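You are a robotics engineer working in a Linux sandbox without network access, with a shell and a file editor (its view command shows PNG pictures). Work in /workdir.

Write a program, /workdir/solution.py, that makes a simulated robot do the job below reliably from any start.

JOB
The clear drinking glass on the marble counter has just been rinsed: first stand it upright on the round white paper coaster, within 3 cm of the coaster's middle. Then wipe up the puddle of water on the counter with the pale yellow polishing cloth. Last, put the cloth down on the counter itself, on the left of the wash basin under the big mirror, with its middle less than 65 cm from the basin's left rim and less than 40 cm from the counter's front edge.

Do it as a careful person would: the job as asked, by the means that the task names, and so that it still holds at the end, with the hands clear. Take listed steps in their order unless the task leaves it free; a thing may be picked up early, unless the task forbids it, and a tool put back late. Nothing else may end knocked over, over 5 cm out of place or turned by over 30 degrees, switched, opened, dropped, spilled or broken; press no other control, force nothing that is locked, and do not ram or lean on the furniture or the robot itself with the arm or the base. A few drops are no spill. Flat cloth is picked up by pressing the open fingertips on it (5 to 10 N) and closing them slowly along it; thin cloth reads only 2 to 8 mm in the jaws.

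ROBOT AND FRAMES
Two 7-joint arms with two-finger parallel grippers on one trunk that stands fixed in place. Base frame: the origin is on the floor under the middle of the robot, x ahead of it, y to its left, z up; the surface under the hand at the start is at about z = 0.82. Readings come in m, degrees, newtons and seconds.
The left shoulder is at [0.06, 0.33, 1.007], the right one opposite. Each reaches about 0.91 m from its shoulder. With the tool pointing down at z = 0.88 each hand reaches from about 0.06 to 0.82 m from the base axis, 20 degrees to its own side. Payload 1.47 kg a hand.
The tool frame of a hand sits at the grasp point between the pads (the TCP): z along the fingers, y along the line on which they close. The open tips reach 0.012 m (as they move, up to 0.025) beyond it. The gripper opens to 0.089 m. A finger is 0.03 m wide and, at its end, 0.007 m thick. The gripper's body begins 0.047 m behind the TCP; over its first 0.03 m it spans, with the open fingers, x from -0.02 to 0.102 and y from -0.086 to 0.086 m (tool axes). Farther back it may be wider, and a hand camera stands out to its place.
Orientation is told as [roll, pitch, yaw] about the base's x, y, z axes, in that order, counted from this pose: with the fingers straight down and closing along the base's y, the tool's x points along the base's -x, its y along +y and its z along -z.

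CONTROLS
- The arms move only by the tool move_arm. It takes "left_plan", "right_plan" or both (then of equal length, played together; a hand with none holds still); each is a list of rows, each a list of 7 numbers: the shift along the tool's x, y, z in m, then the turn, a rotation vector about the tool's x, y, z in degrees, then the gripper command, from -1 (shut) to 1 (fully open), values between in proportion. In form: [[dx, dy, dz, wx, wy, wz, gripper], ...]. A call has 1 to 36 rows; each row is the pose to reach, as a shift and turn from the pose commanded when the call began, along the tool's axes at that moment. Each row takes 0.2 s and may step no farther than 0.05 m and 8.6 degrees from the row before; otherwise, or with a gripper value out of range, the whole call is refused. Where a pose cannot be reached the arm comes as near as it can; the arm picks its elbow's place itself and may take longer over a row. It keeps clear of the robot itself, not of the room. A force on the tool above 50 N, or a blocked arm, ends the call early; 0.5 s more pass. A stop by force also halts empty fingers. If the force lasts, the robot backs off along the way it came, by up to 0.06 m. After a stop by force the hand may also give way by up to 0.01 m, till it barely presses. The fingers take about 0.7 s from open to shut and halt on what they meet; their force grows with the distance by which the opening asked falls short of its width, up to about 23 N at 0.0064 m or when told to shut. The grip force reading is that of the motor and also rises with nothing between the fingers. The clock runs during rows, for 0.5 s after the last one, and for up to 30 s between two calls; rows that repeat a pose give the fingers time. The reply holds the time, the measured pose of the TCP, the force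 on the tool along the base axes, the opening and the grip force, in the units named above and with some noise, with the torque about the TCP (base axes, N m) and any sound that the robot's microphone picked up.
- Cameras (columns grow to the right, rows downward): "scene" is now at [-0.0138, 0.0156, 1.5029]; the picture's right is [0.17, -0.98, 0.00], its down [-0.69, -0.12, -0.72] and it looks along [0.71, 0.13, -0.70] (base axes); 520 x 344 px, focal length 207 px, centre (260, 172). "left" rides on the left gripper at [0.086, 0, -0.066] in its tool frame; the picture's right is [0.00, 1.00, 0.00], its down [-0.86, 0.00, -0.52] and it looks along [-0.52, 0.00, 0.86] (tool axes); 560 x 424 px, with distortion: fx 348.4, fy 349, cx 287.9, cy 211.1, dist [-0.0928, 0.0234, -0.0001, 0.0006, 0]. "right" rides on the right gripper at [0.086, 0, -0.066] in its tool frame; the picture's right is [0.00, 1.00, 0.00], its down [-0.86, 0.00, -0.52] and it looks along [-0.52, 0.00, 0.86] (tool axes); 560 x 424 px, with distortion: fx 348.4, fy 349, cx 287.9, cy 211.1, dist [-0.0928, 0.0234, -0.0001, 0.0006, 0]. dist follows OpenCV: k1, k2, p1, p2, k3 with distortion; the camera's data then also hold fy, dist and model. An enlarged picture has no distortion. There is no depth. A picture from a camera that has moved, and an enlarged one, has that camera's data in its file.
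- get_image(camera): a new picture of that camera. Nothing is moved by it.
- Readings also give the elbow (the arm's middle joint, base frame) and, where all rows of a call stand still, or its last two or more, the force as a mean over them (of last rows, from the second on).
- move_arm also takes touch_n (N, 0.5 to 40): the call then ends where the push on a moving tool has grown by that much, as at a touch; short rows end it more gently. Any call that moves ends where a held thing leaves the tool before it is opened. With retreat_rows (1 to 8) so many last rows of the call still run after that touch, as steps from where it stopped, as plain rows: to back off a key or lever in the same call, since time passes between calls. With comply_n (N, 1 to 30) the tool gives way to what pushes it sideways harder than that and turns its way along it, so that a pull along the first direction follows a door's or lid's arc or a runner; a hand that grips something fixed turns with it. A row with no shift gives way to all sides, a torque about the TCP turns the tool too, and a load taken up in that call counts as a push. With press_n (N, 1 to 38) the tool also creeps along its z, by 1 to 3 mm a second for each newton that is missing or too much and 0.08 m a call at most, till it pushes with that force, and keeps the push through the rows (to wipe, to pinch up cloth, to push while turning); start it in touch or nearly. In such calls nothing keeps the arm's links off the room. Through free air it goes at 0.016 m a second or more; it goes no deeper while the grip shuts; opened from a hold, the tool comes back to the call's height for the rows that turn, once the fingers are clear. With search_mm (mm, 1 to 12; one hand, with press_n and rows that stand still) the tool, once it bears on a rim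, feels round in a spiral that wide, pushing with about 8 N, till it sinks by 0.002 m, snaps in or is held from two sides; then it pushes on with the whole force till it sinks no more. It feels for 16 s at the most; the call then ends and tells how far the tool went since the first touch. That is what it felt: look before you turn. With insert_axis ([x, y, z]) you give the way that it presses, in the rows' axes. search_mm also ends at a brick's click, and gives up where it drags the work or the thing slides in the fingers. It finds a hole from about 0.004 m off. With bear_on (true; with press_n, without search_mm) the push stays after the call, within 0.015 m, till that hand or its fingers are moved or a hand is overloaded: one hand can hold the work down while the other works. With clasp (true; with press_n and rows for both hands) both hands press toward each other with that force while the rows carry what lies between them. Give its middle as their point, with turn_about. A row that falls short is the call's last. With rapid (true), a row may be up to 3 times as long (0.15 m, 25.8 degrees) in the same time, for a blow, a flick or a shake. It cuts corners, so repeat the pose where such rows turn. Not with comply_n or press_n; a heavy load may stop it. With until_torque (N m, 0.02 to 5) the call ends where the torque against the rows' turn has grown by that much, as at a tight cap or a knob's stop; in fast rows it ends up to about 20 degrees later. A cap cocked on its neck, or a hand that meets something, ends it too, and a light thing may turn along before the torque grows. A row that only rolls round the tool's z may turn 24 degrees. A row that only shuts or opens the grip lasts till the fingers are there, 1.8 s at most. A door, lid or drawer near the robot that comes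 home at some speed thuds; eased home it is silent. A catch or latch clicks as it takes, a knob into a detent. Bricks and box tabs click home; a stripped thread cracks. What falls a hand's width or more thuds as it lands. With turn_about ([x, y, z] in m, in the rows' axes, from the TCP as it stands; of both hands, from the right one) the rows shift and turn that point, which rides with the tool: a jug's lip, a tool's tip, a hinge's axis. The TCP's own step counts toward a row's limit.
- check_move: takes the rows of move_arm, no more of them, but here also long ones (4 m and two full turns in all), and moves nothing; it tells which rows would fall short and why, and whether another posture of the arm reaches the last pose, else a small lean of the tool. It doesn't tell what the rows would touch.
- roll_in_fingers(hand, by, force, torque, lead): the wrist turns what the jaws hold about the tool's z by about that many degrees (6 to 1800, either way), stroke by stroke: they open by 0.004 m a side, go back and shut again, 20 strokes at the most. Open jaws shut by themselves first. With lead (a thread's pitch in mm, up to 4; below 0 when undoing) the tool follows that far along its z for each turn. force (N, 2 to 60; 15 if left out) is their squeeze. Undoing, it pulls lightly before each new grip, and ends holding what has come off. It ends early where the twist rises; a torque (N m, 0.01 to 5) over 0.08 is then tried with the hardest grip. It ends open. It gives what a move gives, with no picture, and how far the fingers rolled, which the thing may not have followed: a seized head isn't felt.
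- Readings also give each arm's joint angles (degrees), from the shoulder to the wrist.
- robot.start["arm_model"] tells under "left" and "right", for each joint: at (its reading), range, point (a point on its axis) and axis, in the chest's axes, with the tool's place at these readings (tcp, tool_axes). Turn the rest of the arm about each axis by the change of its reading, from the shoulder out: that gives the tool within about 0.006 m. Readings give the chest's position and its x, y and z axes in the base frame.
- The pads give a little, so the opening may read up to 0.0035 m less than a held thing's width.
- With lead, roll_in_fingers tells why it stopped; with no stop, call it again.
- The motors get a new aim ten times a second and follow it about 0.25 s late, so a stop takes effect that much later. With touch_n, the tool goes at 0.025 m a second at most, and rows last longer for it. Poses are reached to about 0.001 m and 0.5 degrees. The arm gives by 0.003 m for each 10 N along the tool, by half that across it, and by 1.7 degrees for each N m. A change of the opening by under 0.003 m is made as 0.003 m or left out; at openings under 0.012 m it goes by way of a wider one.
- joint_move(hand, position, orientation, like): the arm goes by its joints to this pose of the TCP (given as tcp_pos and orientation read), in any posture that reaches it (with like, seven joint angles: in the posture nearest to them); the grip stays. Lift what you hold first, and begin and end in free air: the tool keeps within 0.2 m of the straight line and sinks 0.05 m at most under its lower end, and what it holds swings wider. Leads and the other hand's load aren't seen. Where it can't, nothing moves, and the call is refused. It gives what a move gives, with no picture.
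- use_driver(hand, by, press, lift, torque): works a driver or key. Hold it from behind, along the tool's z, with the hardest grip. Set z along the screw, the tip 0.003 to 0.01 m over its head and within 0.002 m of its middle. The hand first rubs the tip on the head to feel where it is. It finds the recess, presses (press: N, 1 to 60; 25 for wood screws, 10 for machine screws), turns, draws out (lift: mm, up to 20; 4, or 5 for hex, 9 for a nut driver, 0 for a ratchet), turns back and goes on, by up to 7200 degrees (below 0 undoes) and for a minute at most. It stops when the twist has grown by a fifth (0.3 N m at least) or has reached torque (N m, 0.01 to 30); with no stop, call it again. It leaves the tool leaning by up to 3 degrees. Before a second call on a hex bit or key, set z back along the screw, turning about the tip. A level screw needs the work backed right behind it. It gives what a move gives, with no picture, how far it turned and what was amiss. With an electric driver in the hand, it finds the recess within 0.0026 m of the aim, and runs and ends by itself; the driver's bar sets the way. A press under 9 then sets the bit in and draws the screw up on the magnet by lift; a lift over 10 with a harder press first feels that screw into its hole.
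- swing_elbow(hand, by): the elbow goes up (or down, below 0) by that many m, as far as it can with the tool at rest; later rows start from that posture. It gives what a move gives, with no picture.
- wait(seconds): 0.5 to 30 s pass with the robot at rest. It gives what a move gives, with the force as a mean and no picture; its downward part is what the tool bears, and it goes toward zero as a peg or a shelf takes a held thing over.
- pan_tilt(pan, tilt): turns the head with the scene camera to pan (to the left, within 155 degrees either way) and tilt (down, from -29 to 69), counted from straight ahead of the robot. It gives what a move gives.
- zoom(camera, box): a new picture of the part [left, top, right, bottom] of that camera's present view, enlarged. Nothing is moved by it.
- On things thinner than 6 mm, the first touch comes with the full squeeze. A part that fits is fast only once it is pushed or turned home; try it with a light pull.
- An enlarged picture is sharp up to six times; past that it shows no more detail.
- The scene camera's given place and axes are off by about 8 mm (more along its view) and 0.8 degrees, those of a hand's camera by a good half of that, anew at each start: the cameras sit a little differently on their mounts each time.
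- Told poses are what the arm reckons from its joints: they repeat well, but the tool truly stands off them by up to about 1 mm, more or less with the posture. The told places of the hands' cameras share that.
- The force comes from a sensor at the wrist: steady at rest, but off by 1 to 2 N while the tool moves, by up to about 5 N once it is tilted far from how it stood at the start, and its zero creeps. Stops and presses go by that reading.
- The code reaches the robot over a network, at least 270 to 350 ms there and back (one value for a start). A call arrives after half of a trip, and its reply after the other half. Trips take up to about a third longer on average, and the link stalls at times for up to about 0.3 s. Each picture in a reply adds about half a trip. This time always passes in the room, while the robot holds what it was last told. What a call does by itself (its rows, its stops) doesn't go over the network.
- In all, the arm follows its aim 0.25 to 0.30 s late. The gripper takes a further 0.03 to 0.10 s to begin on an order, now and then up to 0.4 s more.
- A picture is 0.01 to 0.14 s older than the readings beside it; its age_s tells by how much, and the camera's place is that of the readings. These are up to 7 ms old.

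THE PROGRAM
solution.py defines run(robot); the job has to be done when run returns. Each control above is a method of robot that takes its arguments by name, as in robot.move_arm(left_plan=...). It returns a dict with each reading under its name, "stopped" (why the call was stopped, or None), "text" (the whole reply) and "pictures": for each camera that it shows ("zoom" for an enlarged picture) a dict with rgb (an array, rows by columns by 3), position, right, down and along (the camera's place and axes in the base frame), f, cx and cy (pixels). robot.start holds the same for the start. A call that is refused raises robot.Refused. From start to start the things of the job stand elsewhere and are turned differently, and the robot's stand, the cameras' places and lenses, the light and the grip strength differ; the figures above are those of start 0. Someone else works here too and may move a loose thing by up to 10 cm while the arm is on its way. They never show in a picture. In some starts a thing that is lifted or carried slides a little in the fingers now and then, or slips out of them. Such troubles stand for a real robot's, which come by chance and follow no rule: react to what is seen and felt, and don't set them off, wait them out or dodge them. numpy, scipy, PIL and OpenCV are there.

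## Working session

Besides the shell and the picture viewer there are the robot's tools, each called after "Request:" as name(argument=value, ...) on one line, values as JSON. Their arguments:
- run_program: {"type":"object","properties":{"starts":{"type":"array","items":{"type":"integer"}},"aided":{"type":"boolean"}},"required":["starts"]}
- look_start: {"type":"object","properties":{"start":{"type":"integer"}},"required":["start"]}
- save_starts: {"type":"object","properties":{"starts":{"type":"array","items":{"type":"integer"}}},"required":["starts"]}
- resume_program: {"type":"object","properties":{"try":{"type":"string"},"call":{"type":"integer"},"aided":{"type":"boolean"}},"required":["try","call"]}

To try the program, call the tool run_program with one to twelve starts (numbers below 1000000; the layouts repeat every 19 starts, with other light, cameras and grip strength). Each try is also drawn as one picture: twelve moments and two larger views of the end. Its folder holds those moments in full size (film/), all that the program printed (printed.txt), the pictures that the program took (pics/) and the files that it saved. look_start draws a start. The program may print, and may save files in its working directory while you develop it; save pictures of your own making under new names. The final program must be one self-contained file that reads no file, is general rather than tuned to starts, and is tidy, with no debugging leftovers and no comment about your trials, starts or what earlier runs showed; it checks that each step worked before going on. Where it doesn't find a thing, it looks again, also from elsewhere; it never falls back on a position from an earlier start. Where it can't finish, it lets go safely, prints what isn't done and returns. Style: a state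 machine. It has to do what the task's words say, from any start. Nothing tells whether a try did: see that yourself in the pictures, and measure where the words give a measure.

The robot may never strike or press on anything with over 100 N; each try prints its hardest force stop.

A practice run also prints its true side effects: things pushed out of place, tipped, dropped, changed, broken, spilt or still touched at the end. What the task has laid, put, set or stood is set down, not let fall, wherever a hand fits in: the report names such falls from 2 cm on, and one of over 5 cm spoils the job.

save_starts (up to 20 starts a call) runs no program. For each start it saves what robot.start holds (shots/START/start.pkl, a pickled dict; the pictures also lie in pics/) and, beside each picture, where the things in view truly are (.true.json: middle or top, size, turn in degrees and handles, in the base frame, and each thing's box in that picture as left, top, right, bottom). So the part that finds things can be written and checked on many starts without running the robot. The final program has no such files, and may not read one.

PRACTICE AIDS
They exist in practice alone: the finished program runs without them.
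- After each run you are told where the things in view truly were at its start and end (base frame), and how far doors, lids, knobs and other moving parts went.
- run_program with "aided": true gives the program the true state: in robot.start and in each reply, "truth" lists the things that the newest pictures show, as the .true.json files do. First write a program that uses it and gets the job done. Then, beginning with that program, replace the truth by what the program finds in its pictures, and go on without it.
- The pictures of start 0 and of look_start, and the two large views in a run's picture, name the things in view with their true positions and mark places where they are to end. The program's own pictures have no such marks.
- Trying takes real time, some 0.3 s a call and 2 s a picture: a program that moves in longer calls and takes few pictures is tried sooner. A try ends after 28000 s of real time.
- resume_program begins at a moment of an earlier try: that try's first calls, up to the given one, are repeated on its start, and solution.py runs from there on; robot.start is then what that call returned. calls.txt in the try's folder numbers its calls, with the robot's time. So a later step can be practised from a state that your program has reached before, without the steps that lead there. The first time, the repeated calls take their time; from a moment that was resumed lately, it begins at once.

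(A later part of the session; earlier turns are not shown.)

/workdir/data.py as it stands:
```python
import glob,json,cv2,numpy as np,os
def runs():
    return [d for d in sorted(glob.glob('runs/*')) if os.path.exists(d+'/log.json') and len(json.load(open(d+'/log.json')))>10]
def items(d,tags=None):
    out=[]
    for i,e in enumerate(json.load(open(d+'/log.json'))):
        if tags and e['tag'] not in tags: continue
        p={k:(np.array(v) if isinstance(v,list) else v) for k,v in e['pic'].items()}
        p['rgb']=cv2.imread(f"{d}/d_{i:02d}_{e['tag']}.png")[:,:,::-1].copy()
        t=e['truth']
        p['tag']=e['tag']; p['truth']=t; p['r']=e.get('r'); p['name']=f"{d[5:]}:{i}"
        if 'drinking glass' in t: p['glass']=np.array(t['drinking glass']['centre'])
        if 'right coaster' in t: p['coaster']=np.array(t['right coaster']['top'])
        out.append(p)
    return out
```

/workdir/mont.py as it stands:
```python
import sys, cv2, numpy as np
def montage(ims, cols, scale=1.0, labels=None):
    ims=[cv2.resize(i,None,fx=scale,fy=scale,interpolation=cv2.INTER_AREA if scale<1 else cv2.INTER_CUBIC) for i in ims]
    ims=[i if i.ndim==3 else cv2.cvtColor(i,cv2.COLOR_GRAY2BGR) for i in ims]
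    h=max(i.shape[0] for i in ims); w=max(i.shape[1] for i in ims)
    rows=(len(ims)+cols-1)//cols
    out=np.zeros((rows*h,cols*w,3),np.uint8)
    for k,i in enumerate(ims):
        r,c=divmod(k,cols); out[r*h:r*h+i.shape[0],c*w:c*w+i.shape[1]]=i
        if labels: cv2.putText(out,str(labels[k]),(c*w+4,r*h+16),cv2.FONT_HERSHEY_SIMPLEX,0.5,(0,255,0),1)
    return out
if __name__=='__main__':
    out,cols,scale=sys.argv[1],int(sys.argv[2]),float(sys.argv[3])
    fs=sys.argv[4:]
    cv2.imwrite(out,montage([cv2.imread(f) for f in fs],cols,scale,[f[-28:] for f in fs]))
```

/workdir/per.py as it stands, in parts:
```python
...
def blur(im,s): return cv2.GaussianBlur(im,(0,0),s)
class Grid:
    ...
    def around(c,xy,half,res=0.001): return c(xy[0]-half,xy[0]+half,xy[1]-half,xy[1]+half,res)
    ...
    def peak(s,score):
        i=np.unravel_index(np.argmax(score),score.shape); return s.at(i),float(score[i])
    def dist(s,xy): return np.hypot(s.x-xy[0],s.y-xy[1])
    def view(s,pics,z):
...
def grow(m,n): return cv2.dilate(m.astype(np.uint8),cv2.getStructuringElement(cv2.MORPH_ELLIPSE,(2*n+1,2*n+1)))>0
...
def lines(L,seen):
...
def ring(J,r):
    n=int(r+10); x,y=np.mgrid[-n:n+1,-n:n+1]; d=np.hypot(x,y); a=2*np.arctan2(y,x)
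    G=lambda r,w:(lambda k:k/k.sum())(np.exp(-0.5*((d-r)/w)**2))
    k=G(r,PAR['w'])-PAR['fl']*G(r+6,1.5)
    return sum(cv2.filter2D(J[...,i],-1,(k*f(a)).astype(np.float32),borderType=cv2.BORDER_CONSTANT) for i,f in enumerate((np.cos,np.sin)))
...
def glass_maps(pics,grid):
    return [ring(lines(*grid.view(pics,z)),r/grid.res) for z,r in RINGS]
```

```bash
cd /workdir && cat > t1.py <<'E'
from per import *
from data import *
from mont import montage
ims=[]
for d in runs()[:17]:
    T=items(d,['tile']); g=Grid(0.2,1.0,-0.55,0.55,0.002)
    L,seen=g.view(T,0.82)
    im=np.clip(np.exp(L)-4,0,255).astype(np.uint8)[::-1,::-1]
    ims.append(np.ascontiguousarray(im[:,:,::-1]))
H=[np.hstack(ims[i:i+3]) for i in range(0,9,3)]
cv2.imwrite('tmp/o1.png',np.vstack(H))
print(runs())
t=T[0]['truth']
for k,v in t.items(): print(k,v)
E
python3 t1.py
```

```text
['runs/007_start0', 'runs/007_start1', 'runs/007_start3', 'runs/007_start4', 'runs/007_start5', 'runs/009_start10', 'runs/009_start11', 'runs/009_start12', 'runs/009_start13', 'runs/009_start14', 'runs/009_start15', 'runs/009_start16', 'runs/009_start2', 'runs/009_start6', 'runs/009_start7', 'runs/009_start8', 'runs/009_start9']
drinking glass {'name': 'drinking glass', 'centre': [0.656, -0.221, 0.864], 'size': [0.089, 0.087, 0.088], 'yaw': -85.0, 'tilt': 0, 'foot_top_z': [0.82, 0.908]}
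right coaster {'name': 'right coaster', 'top': [0.454, 0.167, 0.82], 'size': [0.096, 0.096], 'yaw': -7.0}
polishing cloth {'name': 'polishing cloth', 'centre': [0.871, -0.108, 0.919], 'corners': [[0.959, -0.22, 0.918], [0.999, 0.022, 0.918], [0.772, 0.002, 0.921], [0.772, -0.221, 0.921]], 'top_z': 0.924, 'own_corners': [[0.962, -0.001, 0.921], [0.964, -0.215, 0.921], [0.959, -0.22, 0.918], [0.999, 0.022, 0.918]], 'lies_open': 0.54}
wash counter {'name': 'wash counter', 'top': [0.56, 0.03, 0.82], 'size': [0.66, 0.38], 'yaw': -90.0}
paper coaster {'name': 'paper coaster', 'centre': [0.454, 0.167, 0.82], 'size': [0.1, 0.1, 0.0], 'yaw': -28.0, 'tilt': 0, 'foot_top_z': [0.82, 0.82]}
```

View /workdir/tmp/o1.png

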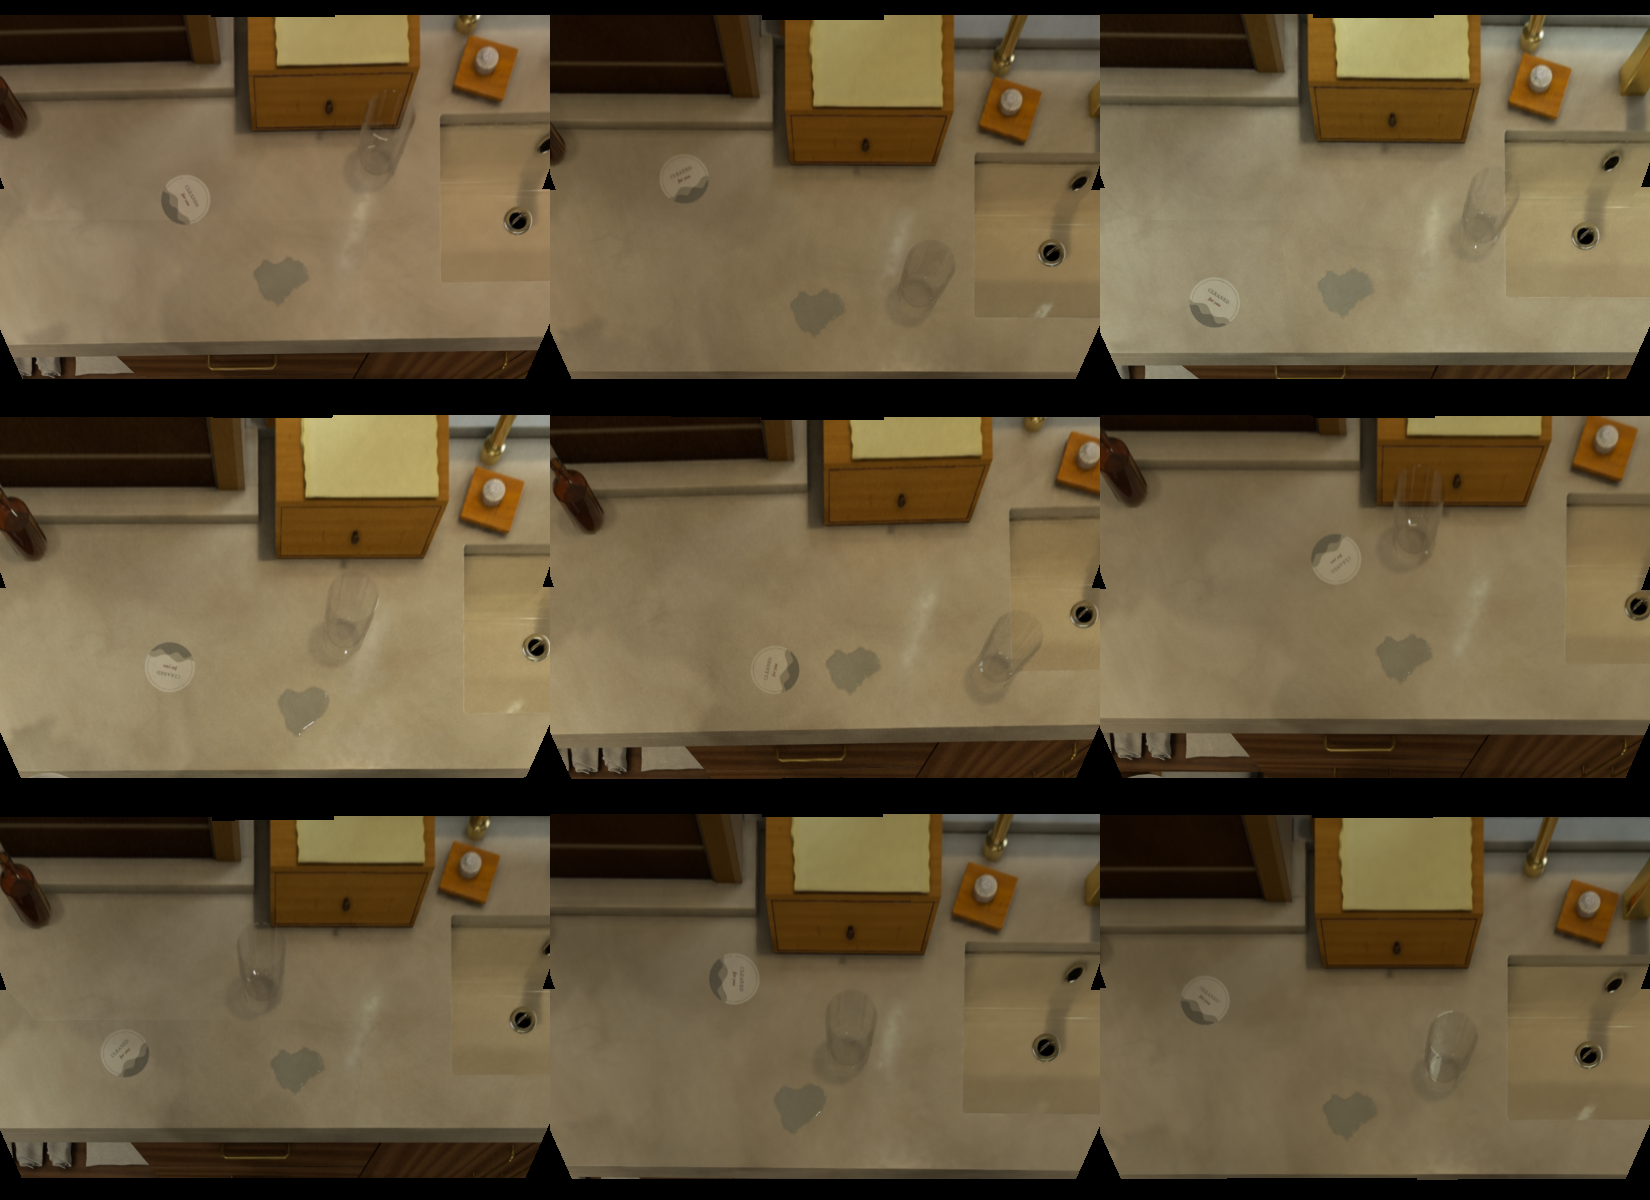

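```bash
cd /workdir && cat > tco.py <<'E'
from per import *
from data import *
def sets():
    for d in runs():
        T=items(d,['tile']); yield 'tile',T,Grid(0.25,0.85,-0.5,0.5),T[0]
        for p in items(d,['coaster','near','over','placed','glass']):
            yield p['tag'],[p],Grid.around(p['position'],0.25),p
def disc(r0,r1):
    n=int(r1+1); x,y=np.mgrid[-n:n+1,-n:n+1]; d=np.hypot(x,y); return ((d>=r0)&(d<=r1)).astype(np.float32)
def f2(im,k): return cv2.filter2D(im.astype(np.float32),-1,k.astype(np.float32),borderType=cv2.BORDER_CONSTANT)
def maps(pics,g):
    L,seen=g.view(pics,0.82)
    J=lines(L,seen)
    a=ring(J,50); b=ring(J,45)
    gl=L.mean(2); ok=seen&(gl>np.percentile(gl[seen],70)-0.8)
    c=blur(L[...,2]-L[...,0],1.5)
    gx,gy=np.gradient(c); ok2=~grow(~ok,5)
    m=np.hypot(gx,gy); w=ok2/(m+2*np.median(m[ok2]))
    n=60; x,y=np.mgrid[-n:n+1,-n:n+1]; d=np.hypot(x,y)+1e-6; k=np.exp(-0.5*((d-50)/1.5)**2); k/=k.sum()
    e=-(f2(gx*w,k*x/d)+f2(gy*w,k*y/d))
    return a,b,e
res={}
for tag,pics,g,p in sets():
    a,b,e=maps(pics,g); D=g.dist(p['coaster'])
    if tag=='glass': 
        for k,s in enumerate((a,b,e,np.sqrt(np.maximum(a,0)*np.maximum(e,0)))):
            res.setdefault((tag,k),[]).append((1,g.peak(np.where(D>0.06,s,-1))[1],0,0))
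        continue
    for k,s in enumerate((a,b,e,np.sqrt(np.maximum(a,0)*np.maximum(e,0)))):
        xy,t=g.peak(np.where(D<(0.03 if tag=='tile' else 0.012),s,-1)); fx,f=g.peak(np.where(g.dist(xy)>0.015,s,-1))
        res.setdefault((tag,k),[]).append((t,f,*(xy-p['coaster'][:2])))
for (tag,k),v in sorted(res.items()):
    v=np.array(v); print(f'  {tag:7s} W{k} true min {v[:,0].min():.3f} med {np.median(v[:,0]):.3f} false max {v[:,1].max():.3f} med {np.median(v[:,1]):.3f} ratio min {(v[:,0]/v[:,1]).min():.2f} err rms {np.sqrt((v[:,2:]**2).sum(1).mean())*1000:.1f} max {np.hypot(v[:,2],v[:,3]).max()*1000:.1f}')
E
time python3 tco.py
cat > t2.py <<'E'
from data import *
ims=[]
for d in runs()[:4]:
    ims.append(np.hstack([items(d,[t])[-1]['rgb'][:,:,::-1] for t in ('hover','near','over','placed')]))
cv2.imwrite('tmp/o2.png',cv2.resize(np.vstack(ims),None,fx=0.75,fy=0.75,interpolation=cv2.INTER_AREA))
E
python3 t2.py
```

```text
  coaster W0 true min 0.635 med 0.751 false max 0.272 med 0.237 ratio min 2.78 err rms 4.5 max 7.0
  coaster W1 true min 0.567 med 0.660 false max 0.414 med 0.341 ratio min 1.57 err rms 5.4 max 9.1
  coaster W2 true min 0.644 med 0.708 false max 0.550 med 0.324 ratio min 1.37 err rms 4.6 max 7.0
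  coaster W3 true min 0.640 med 0.728 false max 0.281 med 0.188 ratio min 2.73 err rms 4.6 max 7.0
  glass   W0 true min 1.000 med 1.000 false max 0.577 med 0.368 ratio min 1.73 err rms 0.0 max 0.0
  glass   W1 true min 1.000 med 1.000 false max 0.498 med 0.336 ratio min 2.01 err rms 0.0 max 0.0
  glass   W2 true min 1.000 med 1.000 false max 0.367 med 0.250 ratio min 2.72 err rms 0.0 max 0.0
  glass   W3 true min 1.000 med 1.000 false max 0.343 med 0.201 ratio min 2.92 err rms 0.0 max 0.0
  near    W0 true min 0.369 med 0.611 false max 0.313 med 0.263 ratio min 1.54 err rms 5.1 max 8.8
  near    W1 true min 0.372 med 0.558 false max 0.463 med 0.320 ratio min 1.30 err rms 6.5 max 10.7
  near    W2 true min 0.333 med 0.496 false max 0.362 med 0.250 ratio min 1.13 err rms 4.4 max 6.7
  near    W3 true min 0.350 med 0.549 false max 0.282 med 0.189 ratio min 1.94 err rms 4.5 max 6.7
  over    W0 true min 0.364 med 0.472 false max 0.304 med 0.259 ratio min 1.38 err rms 5.0 max 9.8
  over    W1 true min 0.367 med 0.513 false max 0.394 med 0.296 ratio min 1.13 err rms 6.2 max 11.9
  over    W2 true min 0.387 med 0.477 false max 0.328 med 0.204 ratio min 1.38 err rms 4.5 max 8.2
  over    W3 true min 0.373 med 0.472 false max 0.231 med 0.181 ratio min 1.80 err rms 4.5 max 8.2
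  placed  W0 true min 0.249 med 0.489 false max 0.484 med 0.293 ratio min 1.20 err rms 4.7 max 6.6
  placed  W1 true min 0.236 med 0.520 false max 0.458 med 0.314 ratio min 0.89 err rms 6.2 max 11.4
  placed  W2 true min 0.326 med 0.416 false max 0.502 med 0.356 ratio min 0.89 err rms 4.6 max 7.4
  placed  W3 true min 0.275 med 0.459 false max 0.446 med 0.288 ratio min 1.07 err rms 4.5 max 7.4
  tile    W0 true min 0.609 med 0.722 false max 0.532 med 0.319 ratio min 1.45 err rms 16.0 max 25.5
  tile    W1 true min 0.567 med 0.646 false max 0.458 med 0.324 ratio min 1.48 err rms 16.8 max 26.1
  tile    W2 true min 0.555 med 0.695 false max 0.403 med 0.336 ratio min 1.81 err rms 15.8 max 25.9
  tile    W3 true min 0.581 med 0.715 false max 0.319 med 0.238 ratio min 2.35 err rms 15.9 max 25.9
real	0m14.635s
user	0m14.877s
sys	0m0.347s
```

View /workdir/tmp/o2.png

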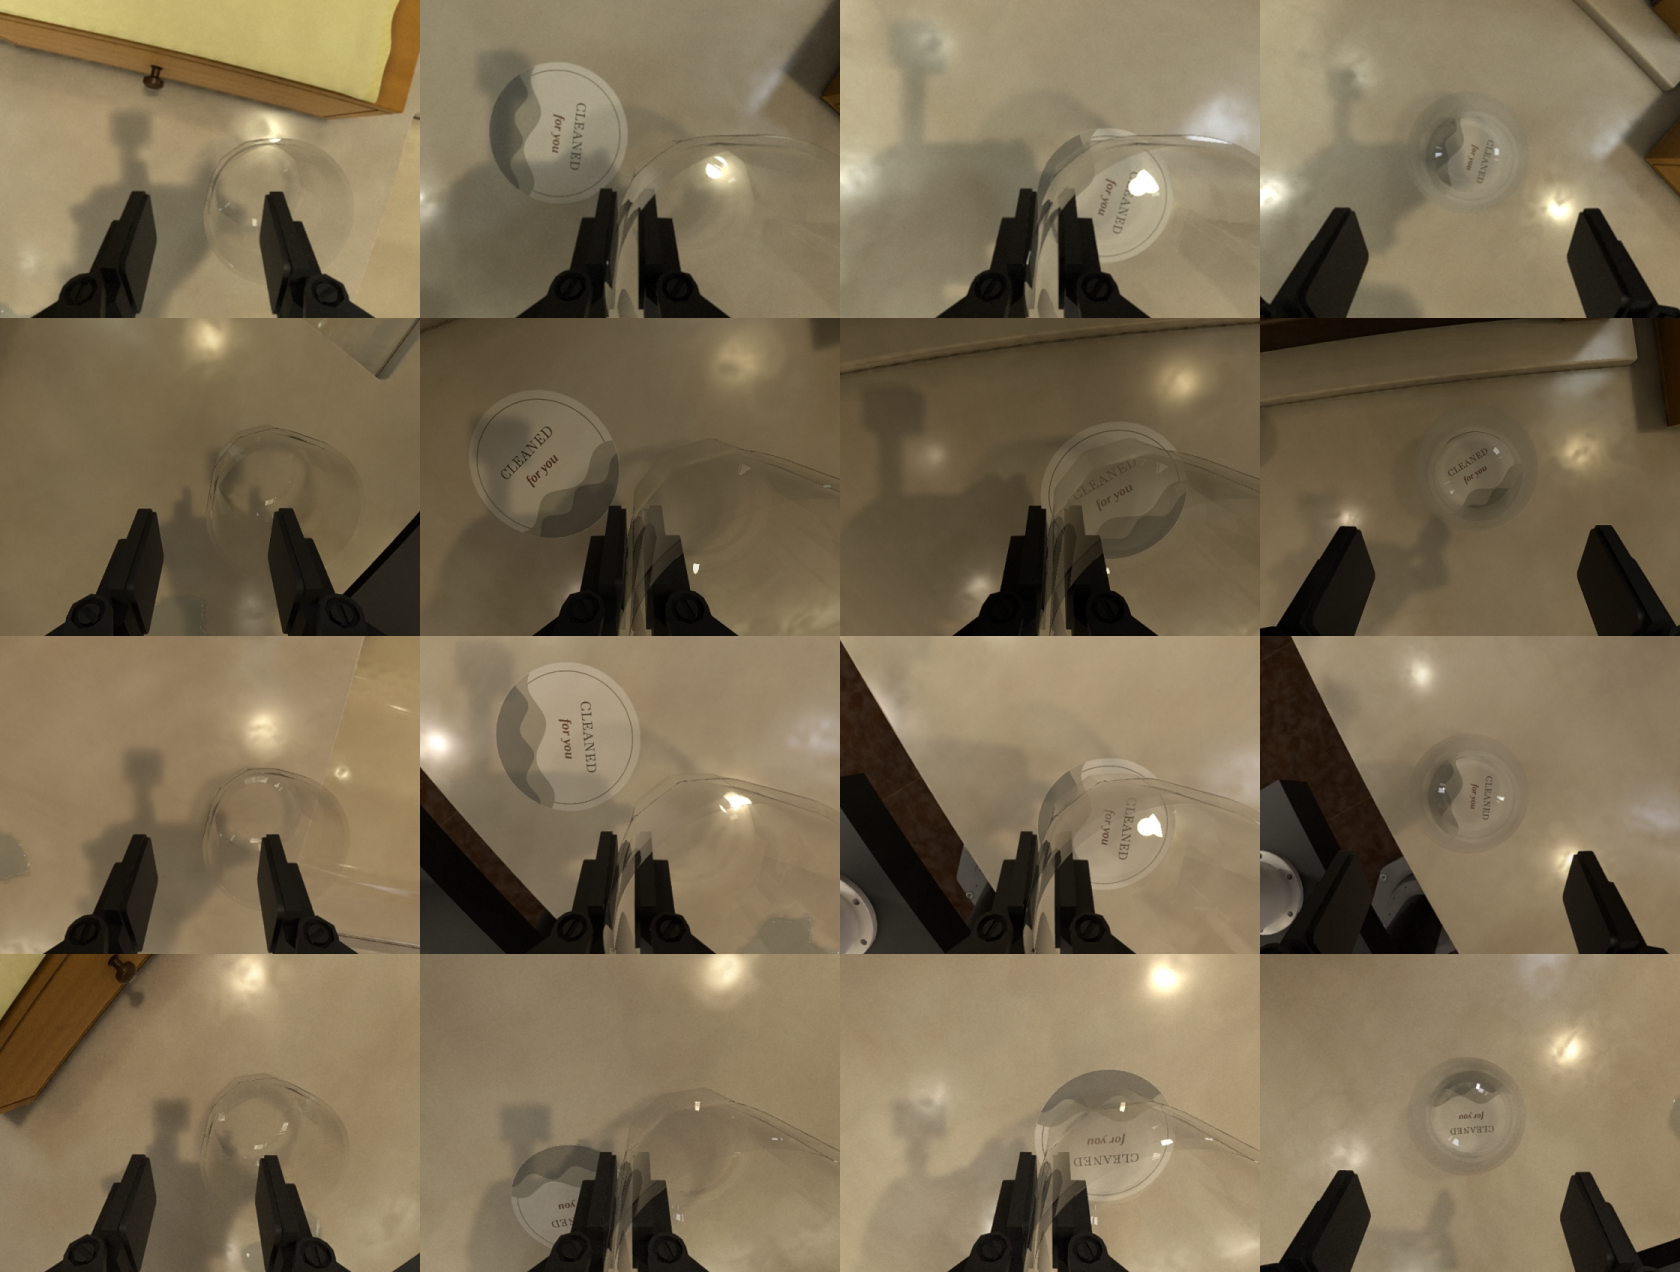

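```bash
cd /workdir && cat > tg2.py <<'E'
from per import *
from data import *
import pickle,os
def sets():
    for d in runs():
        T=items(d,['tile']); yield 'tile',T,Grid(0.25,0.85,-0.5,0.5),T[0]
        for p in items(d,['glass','hover','placed','coaster']):
            yield p['tag'],[p],Grid.around(p['position'],0.25),p
Ws=[(1,.6,.6,.5,.5),(1,.7,.7,.5,0),(1,1,1,.5,.2),(1,.6,.6,.5,.2)]
res={}
for tag,pics,g,p in sets():
    if tag=='hover' and p['name'] in('009_start13:10','009_start15:10'): continue
    M=glass_maps(pics,g); D=g.dist(p['glass'])
    S=[]
    for W in Ws:
        S.append((sum(w*np.sqrt(np.maximum(m,0)+0.02) for w,m in zip(W,M))/sum(W))**2-0.02)
        for fl in (0.02,0.05):
            S.append(np.exp(sum(w*np.log(np.maximum(m,0)+fl) for w,m in zip(W,M))/sum(W))-fl)
    for k,s in enumerate(S):
        tol=0.03 if tag=='tile' else 0.012
        xy,t=g.peak(np.where(D<tol,s,-1)); m=g.dist(xy)>0.03
        if tag=='coaster': t=1; m=D>0.04; xy=p['glass'][:2]
        cx,cy,_=p['truth']['wash counter']['top']; m&=(g.x>cx-0.205)&(g.x<cx+0.25)&~((g.x>cx-0.07)&(g.y<cy-0.345))
        fx,f=g.peak(np.where(m,s,-1))
        f2=g.peak(np.where(m&(g.dist(p['coaster'])>0.075),s,-1))[1]
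        res.setdefault((tag,k),[]).append((t,f,*(xy-p['glass'][:2]),f2))
for (tag,k),v in sorted(res.items()):
    v=np.array(v); print(f'  {tag:7s} W{k//3}.{k%3} true min {v[:,0].min():.3f} med {np.median(v[:,0]):.3f} false max {v[:,1].max():.3f} med {np.median(v[:,1]):.3f} ratio min {(v[:,0]/v[:,1]).min():.2f} | off coaster {v[:,4].max():.3f} {(v[:,0]/v[:,4]).min():.2f} err rms {np.sqrt((v[:,2:4]**2).sum(1).mean())*1000:.1f} max {np.hypot(v[:,2],v[:,3]).max()*1000:.1f}')
E
time python3 tg2.py
```

```text
  coaster W0.0 true min 1.000 med 1.000 false max 0.333 med 0.308 ratio min 3.01 | off coaster 0.140 7.13 err rms 0.0 max 0.0
  coaster W0.1 true min 1.000 med 1.000 false max 0.322 med 0.288 ratio min 3.11 | off coaster 0.135 7.38 err rms 0.0 max 0.0
  coaster W0.2 true min 1.000 med 1.000 false max 0.323 med 0.291 ratio min 3.10 | off coaster 0.137 7.29 err rms 0.0 max 0.0
  coaster W1.0 true min 1.000 med 1.000 false max 0.334 med 0.306 ratio min 2.99 | off coaster 0.133 7.54 err rms 0.0 max 0.0
  coaster W1.1 true min 1.000 med 1.000 false max 0.327 med 0.291 ratio min 3.05 | off coaster 0.127 7.86 err rms 0.0 max 0.0
  coaster W1.2 true min 1.000 med 1.000 false max 0.328 med 0.292 ratio min 3.05 | off coaster 0.129 7.75 err rms 0.0 max 0.0
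  coaster W2.0 true min 1.000 med 1.000 false max 0.338 med 0.306 ratio min 2.96 | off coaster 0.125 7.99 err rms 0.0 max 0.0
  coaster W2.1 true min 1.000 med 1.000 false max 0.330 med 0.290 ratio min 3.03 | off coaster 0.120 8.36 err rms 0.0 max 0.0
  coaster W2.2 true min 1.000 med 1.000 false max 0.330 med 0.293 ratio min 3.03 | off coaster 0.121 8.24 err rms 0.0 max 0.0
  coaster W3.0 true min 1.000 med 1.000 false max 0.322 med 0.304 ratio min 3.10 | off coaster 0.138 7.22 err rms 0.0 max 0.0
  coaster W3.1 true min 1.000 med 1.000 false max 0.316 med 0.286 ratio min 3.16 | off coaster 0.133 7.50 err rms 0.0 max 0.0
  coaster W3.2 true min 1.000 med 1.000 false max 0.317 med 0.289 ratio min 3.15 | off coaster 0.135 7.40 err rms 0.0 max 0.0
  glass   W0.0 true min 0.148 med 0.288 false max 0.284 med 0.097 ratio min 1.08 | off coaster 0.182 2.03 err rms 6.0 max 9.5
  glass   W0.1 true min 0.139 med 0.281 false max 0.275 med 0.095 ratio min 1.05 | off coaster 0.178 1.98 err rms 6.4 max 10.7
  glass   W0.2 true min 0.141 med 0.282 false max 0.277 med 0.097 ratio min 1.05 | off coaster 0.179 1.98 err rms 6.2 max 10.7
  glass   W1.0 true min 0.155 med 0.297 false max 0.254 med 0.102 ratio min 1.19 | off coaster 0.171 1.96 err rms 5.7 max 9.5
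  glass   W1.1 true min 0.141 med 0.282 false max 0.245 med 0.101 ratio min 1.13 | off coaster 0.165 1.79 err rms 6.3 max 10.1
  glass   W1.2 true min 0.146 med 0.286 false max 0.246 med 0.103 ratio min 1.15 | off coaster 0.167 1.83 err rms 6.0 max 10.1
  glass   W2.0 true min 0.147 med 0.287 false max 0.267 med 0.102 ratio min 1.09 | off coaster 0.166 1.91 err rms 6.2 max 10.1
  glass   W2.1 true min 0.134 med 0.273 false max 0.257 med 0.097 ratio min 1.05 | off coaster 0.164 1.75 err rms 6.4 max 10.1
  glass   W2.2 true min 0.139 med 0.275 false max 0.258 med 0.099 ratio min 1.06 | off coaster 0.164 1.75 err rms 6.4 max 10.1
  glass   W3.0 true min 0.154 med 0.292 false max 0.266 med 0.097 ratio min 1.15 | off coaster 0.178 2.11 err rms 5.8 max 9.5
  glass   W3.1 true min 0.140 med 0.284 false max 0.257 med 0.097 ratio min 1.11 | off coaster 0.172 1.96 err rms 6.2 max 9.5
  glass   W3.2 true min 0.144 med 0.286 false max 0.259 med 0.096 ratio min 1.12 | off coaster 0.174 1.99 err rms 6.0 max 9.5
  hover   W0.0 true min 0.205 med 0.275 false max 0.219 med 0.095 ratio min 1.45 | off coaster 0.131 1.77 err rms 4.1 max 9.3
  hover   W0.1 true min 0.203 med 0.271 false max 0.215 med 0.086 ratio min 1.46 | off coaster 0.128 1.82 err rms 4.4 max 10.7
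  hover   W0.2 true min 0.204 med 0.271 false max 0.216 med 0.092 ratio min 1.46 | off coaster 0.129 1.80 err rms 4.2 max 9.3
  hover   W1.0 true min 0.202 med 0.274 false max 0.200 med 0.094 ratio min 1.60 | off coaster 0.134 1.75 err rms 4.5 max 10.7
  hover   W1.1 true min 0.200 med 0.273 false max 0.197 med 0.090 ratio min 1.59 | off coaster 0.130 1.80 err rms 4.3 max 10.7
  hover   W1.2 true min 0.201 med 0.273 false max 0.198 med 0.091 ratio min 1.59 | off coaster 0.131 1.78 err rms 4.3 max 10.7
  hover   W2.0 true min 0.197 med 0.270 false max 0.208 med 0.092 ratio min 1.52 | off coaster 0.134 1.81 err rms 4.8 max 10.7
  hover   W2.1 true min 0.195 med 0.265 false max 0.200 med 0.089 ratio min 1.55 | off coaster 0.128 1.87 err rms 4.8 max 10.7
  hover   W2.2 true min 0.196 med 0.266 false max 0.201 med 0.091 ratio min 1.55 | off coaster 0.130 1.84 err rms 4.8 max 10.7
  hover   W3.0 true min 0.205 med 0.277 false max 0.209 med 0.093 ratio min 1.53 | off coaster 0.133 1.75 err rms 4.2 max 9.3
  hover   W3.1 true min 0.203 med 0.274 false max 0.206 med 0.087 ratio min 1.53 | off coaster 0.129 1.80 err rms 4.3 max 10.7
  hover   W3.2 true min 0.203 med 0.274 false max 0.206 med 0.092 ratio min 1.53 | off coaster 0.130 1.78 err rms 4.4 max 10.7
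  placed  W0.0 true min 0.179 med 0.298 false max 0.140 med 0.101 ratio min 1.74 | off coaster 0.122 1.92 err rms 6.4 max 9.7
  placed  W0.1 true min 0.178 med 0.295 false max 0.128 med 0.098 ratio min 1.79 | off coaster 0.119 2.04 err rms 6.8 max 11.6
  placed  W0.2 true min 0.178 med 0.296 false max 0.130 med 0.098 ratio min 1.78 | off coaster 0.120 1.98 err rms 6.7 max 11.6
  placed  W1.0 true min 0.171 med 0.293 false max 0.144 med 0.109 ratio min 1.57 | off coaster 0.137 1.57 err rms 6.7 max 10.9
  placed  W1.1 true min 0.170 med 0.291 false max 0.138 med 0.103 ratio min 1.79 | off coaster 0.132 1.99 err rms 6.9 max 11.9
  placed  W1.2 true min 0.170 med 0.291 false max 0.138 med 0.104 ratio min 1.69 | off coaster 0.134 1.81 err rms 6.9 max 11.9
  placed  W2.0 true min 0.171 med 0.288 false max 0.154 med 0.110 ratio min 1.46 | off coaster 0.135 1.46 err rms 6.9 max 11.9
  placed  W2.1 true min 0.163 med 0.286 false max 0.149 med 0.109 ratio min 1.81 | off coaster 0.130 1.95 err rms 7.0 max 11.4
  placed  W2.2 true min 0.166 med 0.287 false max 0.150 med 0.104 ratio min 1.65 | off coaster 0.132 1.65 err rms 6.8 max 10.6
  placed  W3.0 true min 0.175 med 0.296 false max 0.142 med 0.102 ratio min 1.67 | off coaster 0.130 1.77 err rms 6.7 max 10.9
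  placed  W3.1 true min 0.174 med 0.294 false max 0.129 med 0.099 ratio min 1.80 | off coaster 0.124 2.00 err rms 6.9 max 11.9
  placed  W3.2 true min 0.174 med 0.294 false max 0.132 med 0.099 ratio min 1.72 | off coaster 0.126 1.94 err rms 6.8 max 11.6
  tile    W0.0 true min 0.144 med 0.227 false max 0.214 med 0.161 ratio min 0.84 | off coaster 0.214 0.84 err rms 14.9 max 24.7
  tile    W0.1 true min 0.140 med 0.218 false max 0.193 med 0.114 ratio min 1.14 | off coaster 0.142 1.14 err rms 15.2 max 24.7
  tile    W0.2 true min 0.141 med 0.220 false max 0.197 med 0.124 ratio min 1.02 | off coaster 0.164 1.02 err rms 15.3 max 24.7
  tile    W1.0 true min 0.176 med 0.265 false max 0.279 med 0.186 ratio min 0.93 | off coaster 0.214 0.93 err rms 14.2 max 23.8
  tile    W1.1 true min 0.172 med 0.262 false max 0.273 med 0.149 ratio min 0.92 | off coaster 0.141 1.27 err rms 14.4 max 23.8
  tile    W1.2 true min 0.174 med 0.263 false max 0.274 med 0.159 ratio min 0.93 | off coaster 0.159 1.16 err rms 14.2 max 23.8
  tile    W2.0 true min 0.160 med 0.248 false max 0.264 med 0.192 ratio min 0.88 | off coaster 0.182 1.16 err rms 14.8 max 24.7
  tile    W2.1 true min 0.156 med 0.243 false max 0.242 med 0.145 ratio min 1.04 | off coaster 0.135 1.56 err rms 15.0 max 24.7
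  tile    W2.2 true min 0.157 med 0.244 false max 0.252 med 0.161 ratio min 1.00 | off coaster 0.140 1.40 err rms 14.9 max 24.7
  tile    W3.0 true min 0.159 med 0.249 false max 0.245 med 0.175 ratio min 0.87 | off coaster 0.217 0.87 err rms 14.3 max 23.8
  tile    W3.1 true min 0.149 med 0.241 false max 0.220 med 0.124 ratio min 1.06 | off coaster 0.139 1.24 err rms 14.6 max 24.7
  tile    W3.2 true min 0.154 med 0.243 false max 0.231 med 0.140 ratio min 1.02 | off coaster 0.162 1.08 err rms 14.5 max 24.7
real	0m45.301s
user	0m46.361s
sys	0m1.407s
```

```bash
cd /workdir && cat > t2.py <<'E'
from data import *
from per import *
ims=[]
R=runs()
for d in [R[0],R[1],R[8],R[10]]:
    p=items(d,['scene'])[0]; print(d,p['truth']['wash counter']['top'])
    ims.append(cv2.resize(p['rgb'][:,:,::-1],None,fx=1.6,fy=1.6))
cv2.imwrite('tmp/o2.png',np.vstack([np.hstack(ims[:2]),np.hstack(ims[2:])]))
for d in R:
    T=items(d,['tile']); g=Grid(0.2,1.0,-0.55,0.55,0.002); L,seen=g.view(T,0.82)
    cx,cy,_=T[0]['truth']['wash counter']['top']
    def med(x0,x1,y0,y1):
        m=(g.x>cx+x0)&(g.x<cx+x1)&(g.y>cy+y0)&(g.y<cy+y1)&seen
        l=np.median(L[m],0); return np.array([l.mean(),l[1]-l[0],l[2]-l[1]])
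    M=med(-.15,.15,-.3,.3)
    f=lambda v:' '.join(f'{x:6.3f}' for x in v)
    print(d[5:].ljust(12),f(M),'| basin',f(med(-.05,.25,-.42,-.38)-M),'| left of',f(med(-.05,.25,-.31,-.29)-M),'| puddle',f(med(-.1,-.07,-.045,-.015)-M),'| cloth',f(med(.36,.40,-.2,-.1)-M),'|box',f(med(.24,.28,-.22,-.18)-M))
E
python3 t2.py
```

```text
runs/007_start0 [0.51, 0.03, 0.82]
runs/007_start1 [0.46, 0.03, 0.82]
runs/009_start13 [0.46, 0.08, 0.82]
runs/009_start15 [0.56, 0.03, 0.82]
007_start0    4.765 -0.157 -0.269 | basin  0.018 -0.031 -0.077 | left of  0.042 -0.005 -0.014 | puddle -0.147  0.046  0.015 | cloth  0.129  0.032 -0.198 |box -0.953 -0.297 -1.004
007_start1    4.647 -0.149 -0.316 | basin  0.027 -0.030 -0.084 | left of  0.057  0.006  0.001 | puddle -0.128  0.048  0.025 | cloth  0.146  0.030 -0.194 |box -0.904 -0.321 -1.086
007_start3    4.890 -0.087 -0.248 | basin  0.016 -0.021 -0.079 | left of -0.018 -0.006 -0.011 | puddle -0.131  0.044  0.028 | cloth  0.112  0.028 -0.193 |box -0.908 -0.298 -0.972
007_start4    4.881 -0.115 -0.291 | basin  0.027 -0.015 -0.072 | left of  0.037  0.002 -0.015 | puddle -0.136  0.033  0.018 | cloth  0.126  0.025 -0.174 |box -0.933 -0.323 -1.005
007_start5    4.770 -0.142 -0.317 | basin -0.005 -0.014 -0.060 | left of  0.027  0.005 -0.005 | puddle -0.113  0.049  0.028 | cloth  0.137  0.044 -0.178 |box -0.881 -0.309 -1.000
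009_start10   4.720 -0.133 -0.308 | basin  0.012 -0.020 -0.074 | left of  0.049  0.010 -0.007 | puddle -0.111  0.051  0.022 | cloth  0.119  0.040 -0.202 |box -0.919 -0.316 -1.082
009_start11   4.637 -0.115 -0.270 | basin -0.001 -0.032 -0.071 | left of  0.043 -0.006 -0.014 | puddle -0.113  0.041  0.018 | cloth  0.135  0.028 -0.202 |box -0.841 -0.305 -0.996
009_start12   4.615 -0.126 -0.285 | basin  0.006 -0.024 -0.079 | left of  0.035 -0.000 -0.014 | puddle -0.124  0.044  0.026 | cloth  0.117  0.032 -0.202 |box -0.960 -0.325 -1.123
009_start13   4.581 -0.131 -0.305 | basin  0.026 -0.016 -0.046 | left of  0.043  0.001 -0.009 | puddle -0.099  0.050  0.030 | cloth  0.126  0.028 -0.199 |box -0.958 -0.321 -1.122
009_start14   4.673 -0.139 -0.260 | basin  0.033 -0.018 -0.066 | left of  0.023 -0.002 -0.005 | puddle -0.124  0.051  0.032 | cloth  0.134  0.040 -0.193 |box -0.926 -0.319 -1.073
009_start15   4.655 -0.153 -0.322 | basin  0.021 -0.017 -0.056 | left of  0.046  0.004 -0.006 | puddle -0.145  0.047  0.024 | cloth  0.112  0.043 -0.200 |box -0.733 -0.257 -0.561
009_start16   4.616 -0.101 -0.235 | basin  0.035 -0.032 -0.083 | left of  0.051 -0.009 -0.020 | puddle -0.130  0.041  0.010 | cloth  0.158  0.021 -0.200 |box -0.917 -0.318 -1.078
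009_start2    4.790 -0.107 -0.271 | basin  0.036 -0.023 -0.081 | left of  0.034 -0.001 -0.009 | puddle -0.157  0.045  0.014 | cloth  0.125  0.035 -0.189 |box -0.889 -0.310 -1.039
009_start6    4.709 -0.163 -0.323 | basin  0.015 -0.018 -0.068 | left of  0.052  0.015 -0.001 | puddle -0.089  0.052  0.039 | cloth  0.129  0.042 -0.190 |box -0.878 -0.307 -1.006
009_start7    4.867 -0.140 -0.300 | basin  0.035 -0.021 -0.045 | left of -0.011 -0.001 -0.005 | puddle -0.141  0.033  0.026 | cloth  0.118  0.033 -0.171 |box -0.846 -0.322 -1.007
009_start8    4.673 -0.204 -0.309 | basin  0.021 -0.015 -0.064 | left of  0.046  0.004 -0.008 | puddle -0.132  0.050  0.028 | cloth  0.137  0.040 -0.198 |box -0.935 -0.314 -1.048
009_start9    4.831 -0.144 -0.303 | basin  0.029 -0.021 -0.055 | left of  0.052  0.014 -0.002 | puddle -0.139  0.040  0.025 | cloth  0.130  0.041 -0.176 |box -0.855 -0.319 -1.009
```

View /workdir/tmp/o2.png

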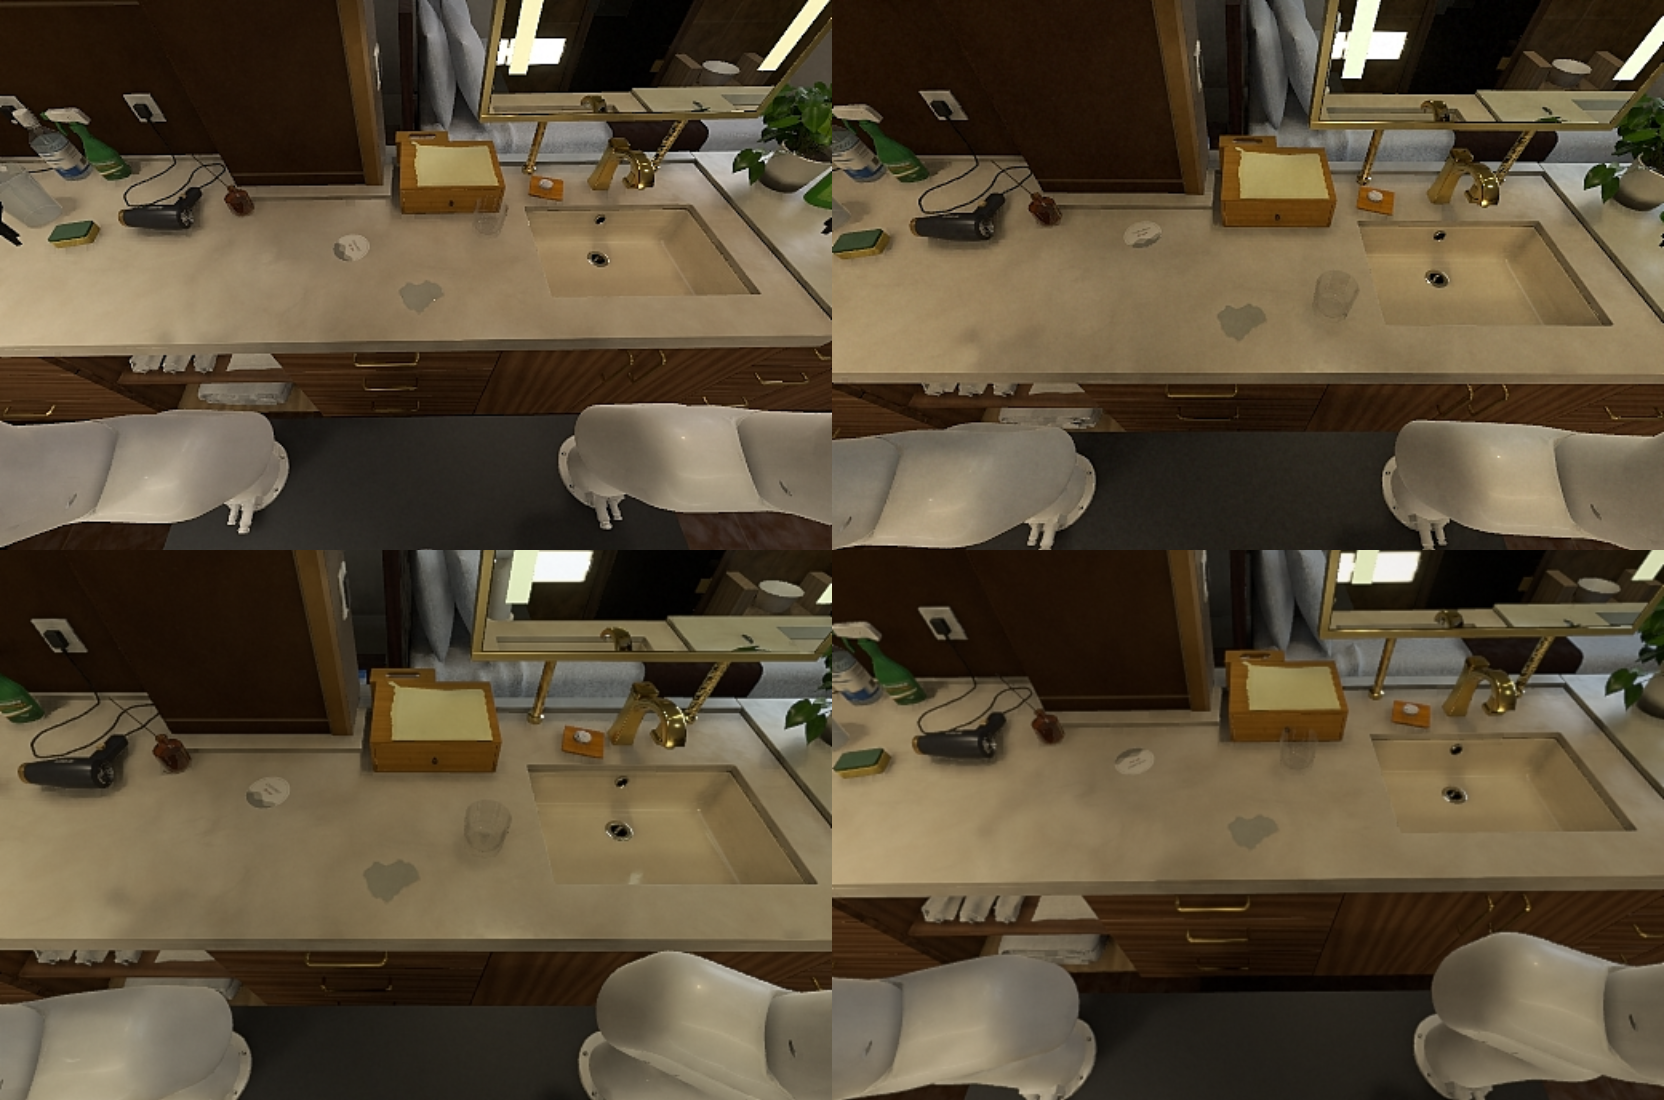

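```bash
cd /workdir && ls runs/004_start9/pics runs/005_start9/pics runs/006_start9/pics | tr '\n' ' ' | sed 's/[0-9]*_[a-z]*.json//g'; python3 mont.py tmp/o3.png 3 1 runs/005_start9/pics/073_zoom.png runs/006_start9/pics/074_zoom.png runs/006_start9/pics/088_zoom.png; cat exp.py | tail -50
```

```text
runs/004_start9/pics:  032_scene.png  037_right.png  039_right.png  042_right.png  046_right.png  048_right.png  051_right.png  052_scene.png  054_right.png  055_scene.png  runs/005_start9/pics:  057_scene.png  062_right.png  064_right.png  065_scene.png  067_right.png  068_scene.png  071_right.png  072_scene.png  073_zoom.png  runs/006_start9/pics:  058_scene.png  066_right.png  069_right.png  073_right.png  074_zoom.png  081_right.png  083_right.png  087_right.png  088_zoom.png def run(robot):
    b=Bot(robot); b.note(robot.wait(seconds=0.5)); h='right'; b.grip[h]=0.1
    def S(n): print(n,b.r['time'],b.r[h+'_opening'],b.r[h+'_grip_force'],b.r[h+'_wrist_torque'],b.r[h+'_ft_force'])
    b.show=lambda h,r:None
    b.move(h,grip=-1,n=8,hold=2); S('ramp')
    b.move(h,grip=-1,n=3); S('again')
    b.move(h,grip=-0.5,n=1); S('open')
    b.move(h,grip=-1,n=1); S('single')
    b.move(h,grip=0.1,n=1); S('open')
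    b.move(h,grip=-0.5,n=1); S('half')
    b.move(h,grip=-1,n=1,hold=2); S('single')
    b.move(h,b.pos(h)+[0,0,0.025],speed=0.05,hold=3); S('lift')
    b.pic(h); print(b.truth['drinking glass'])
```

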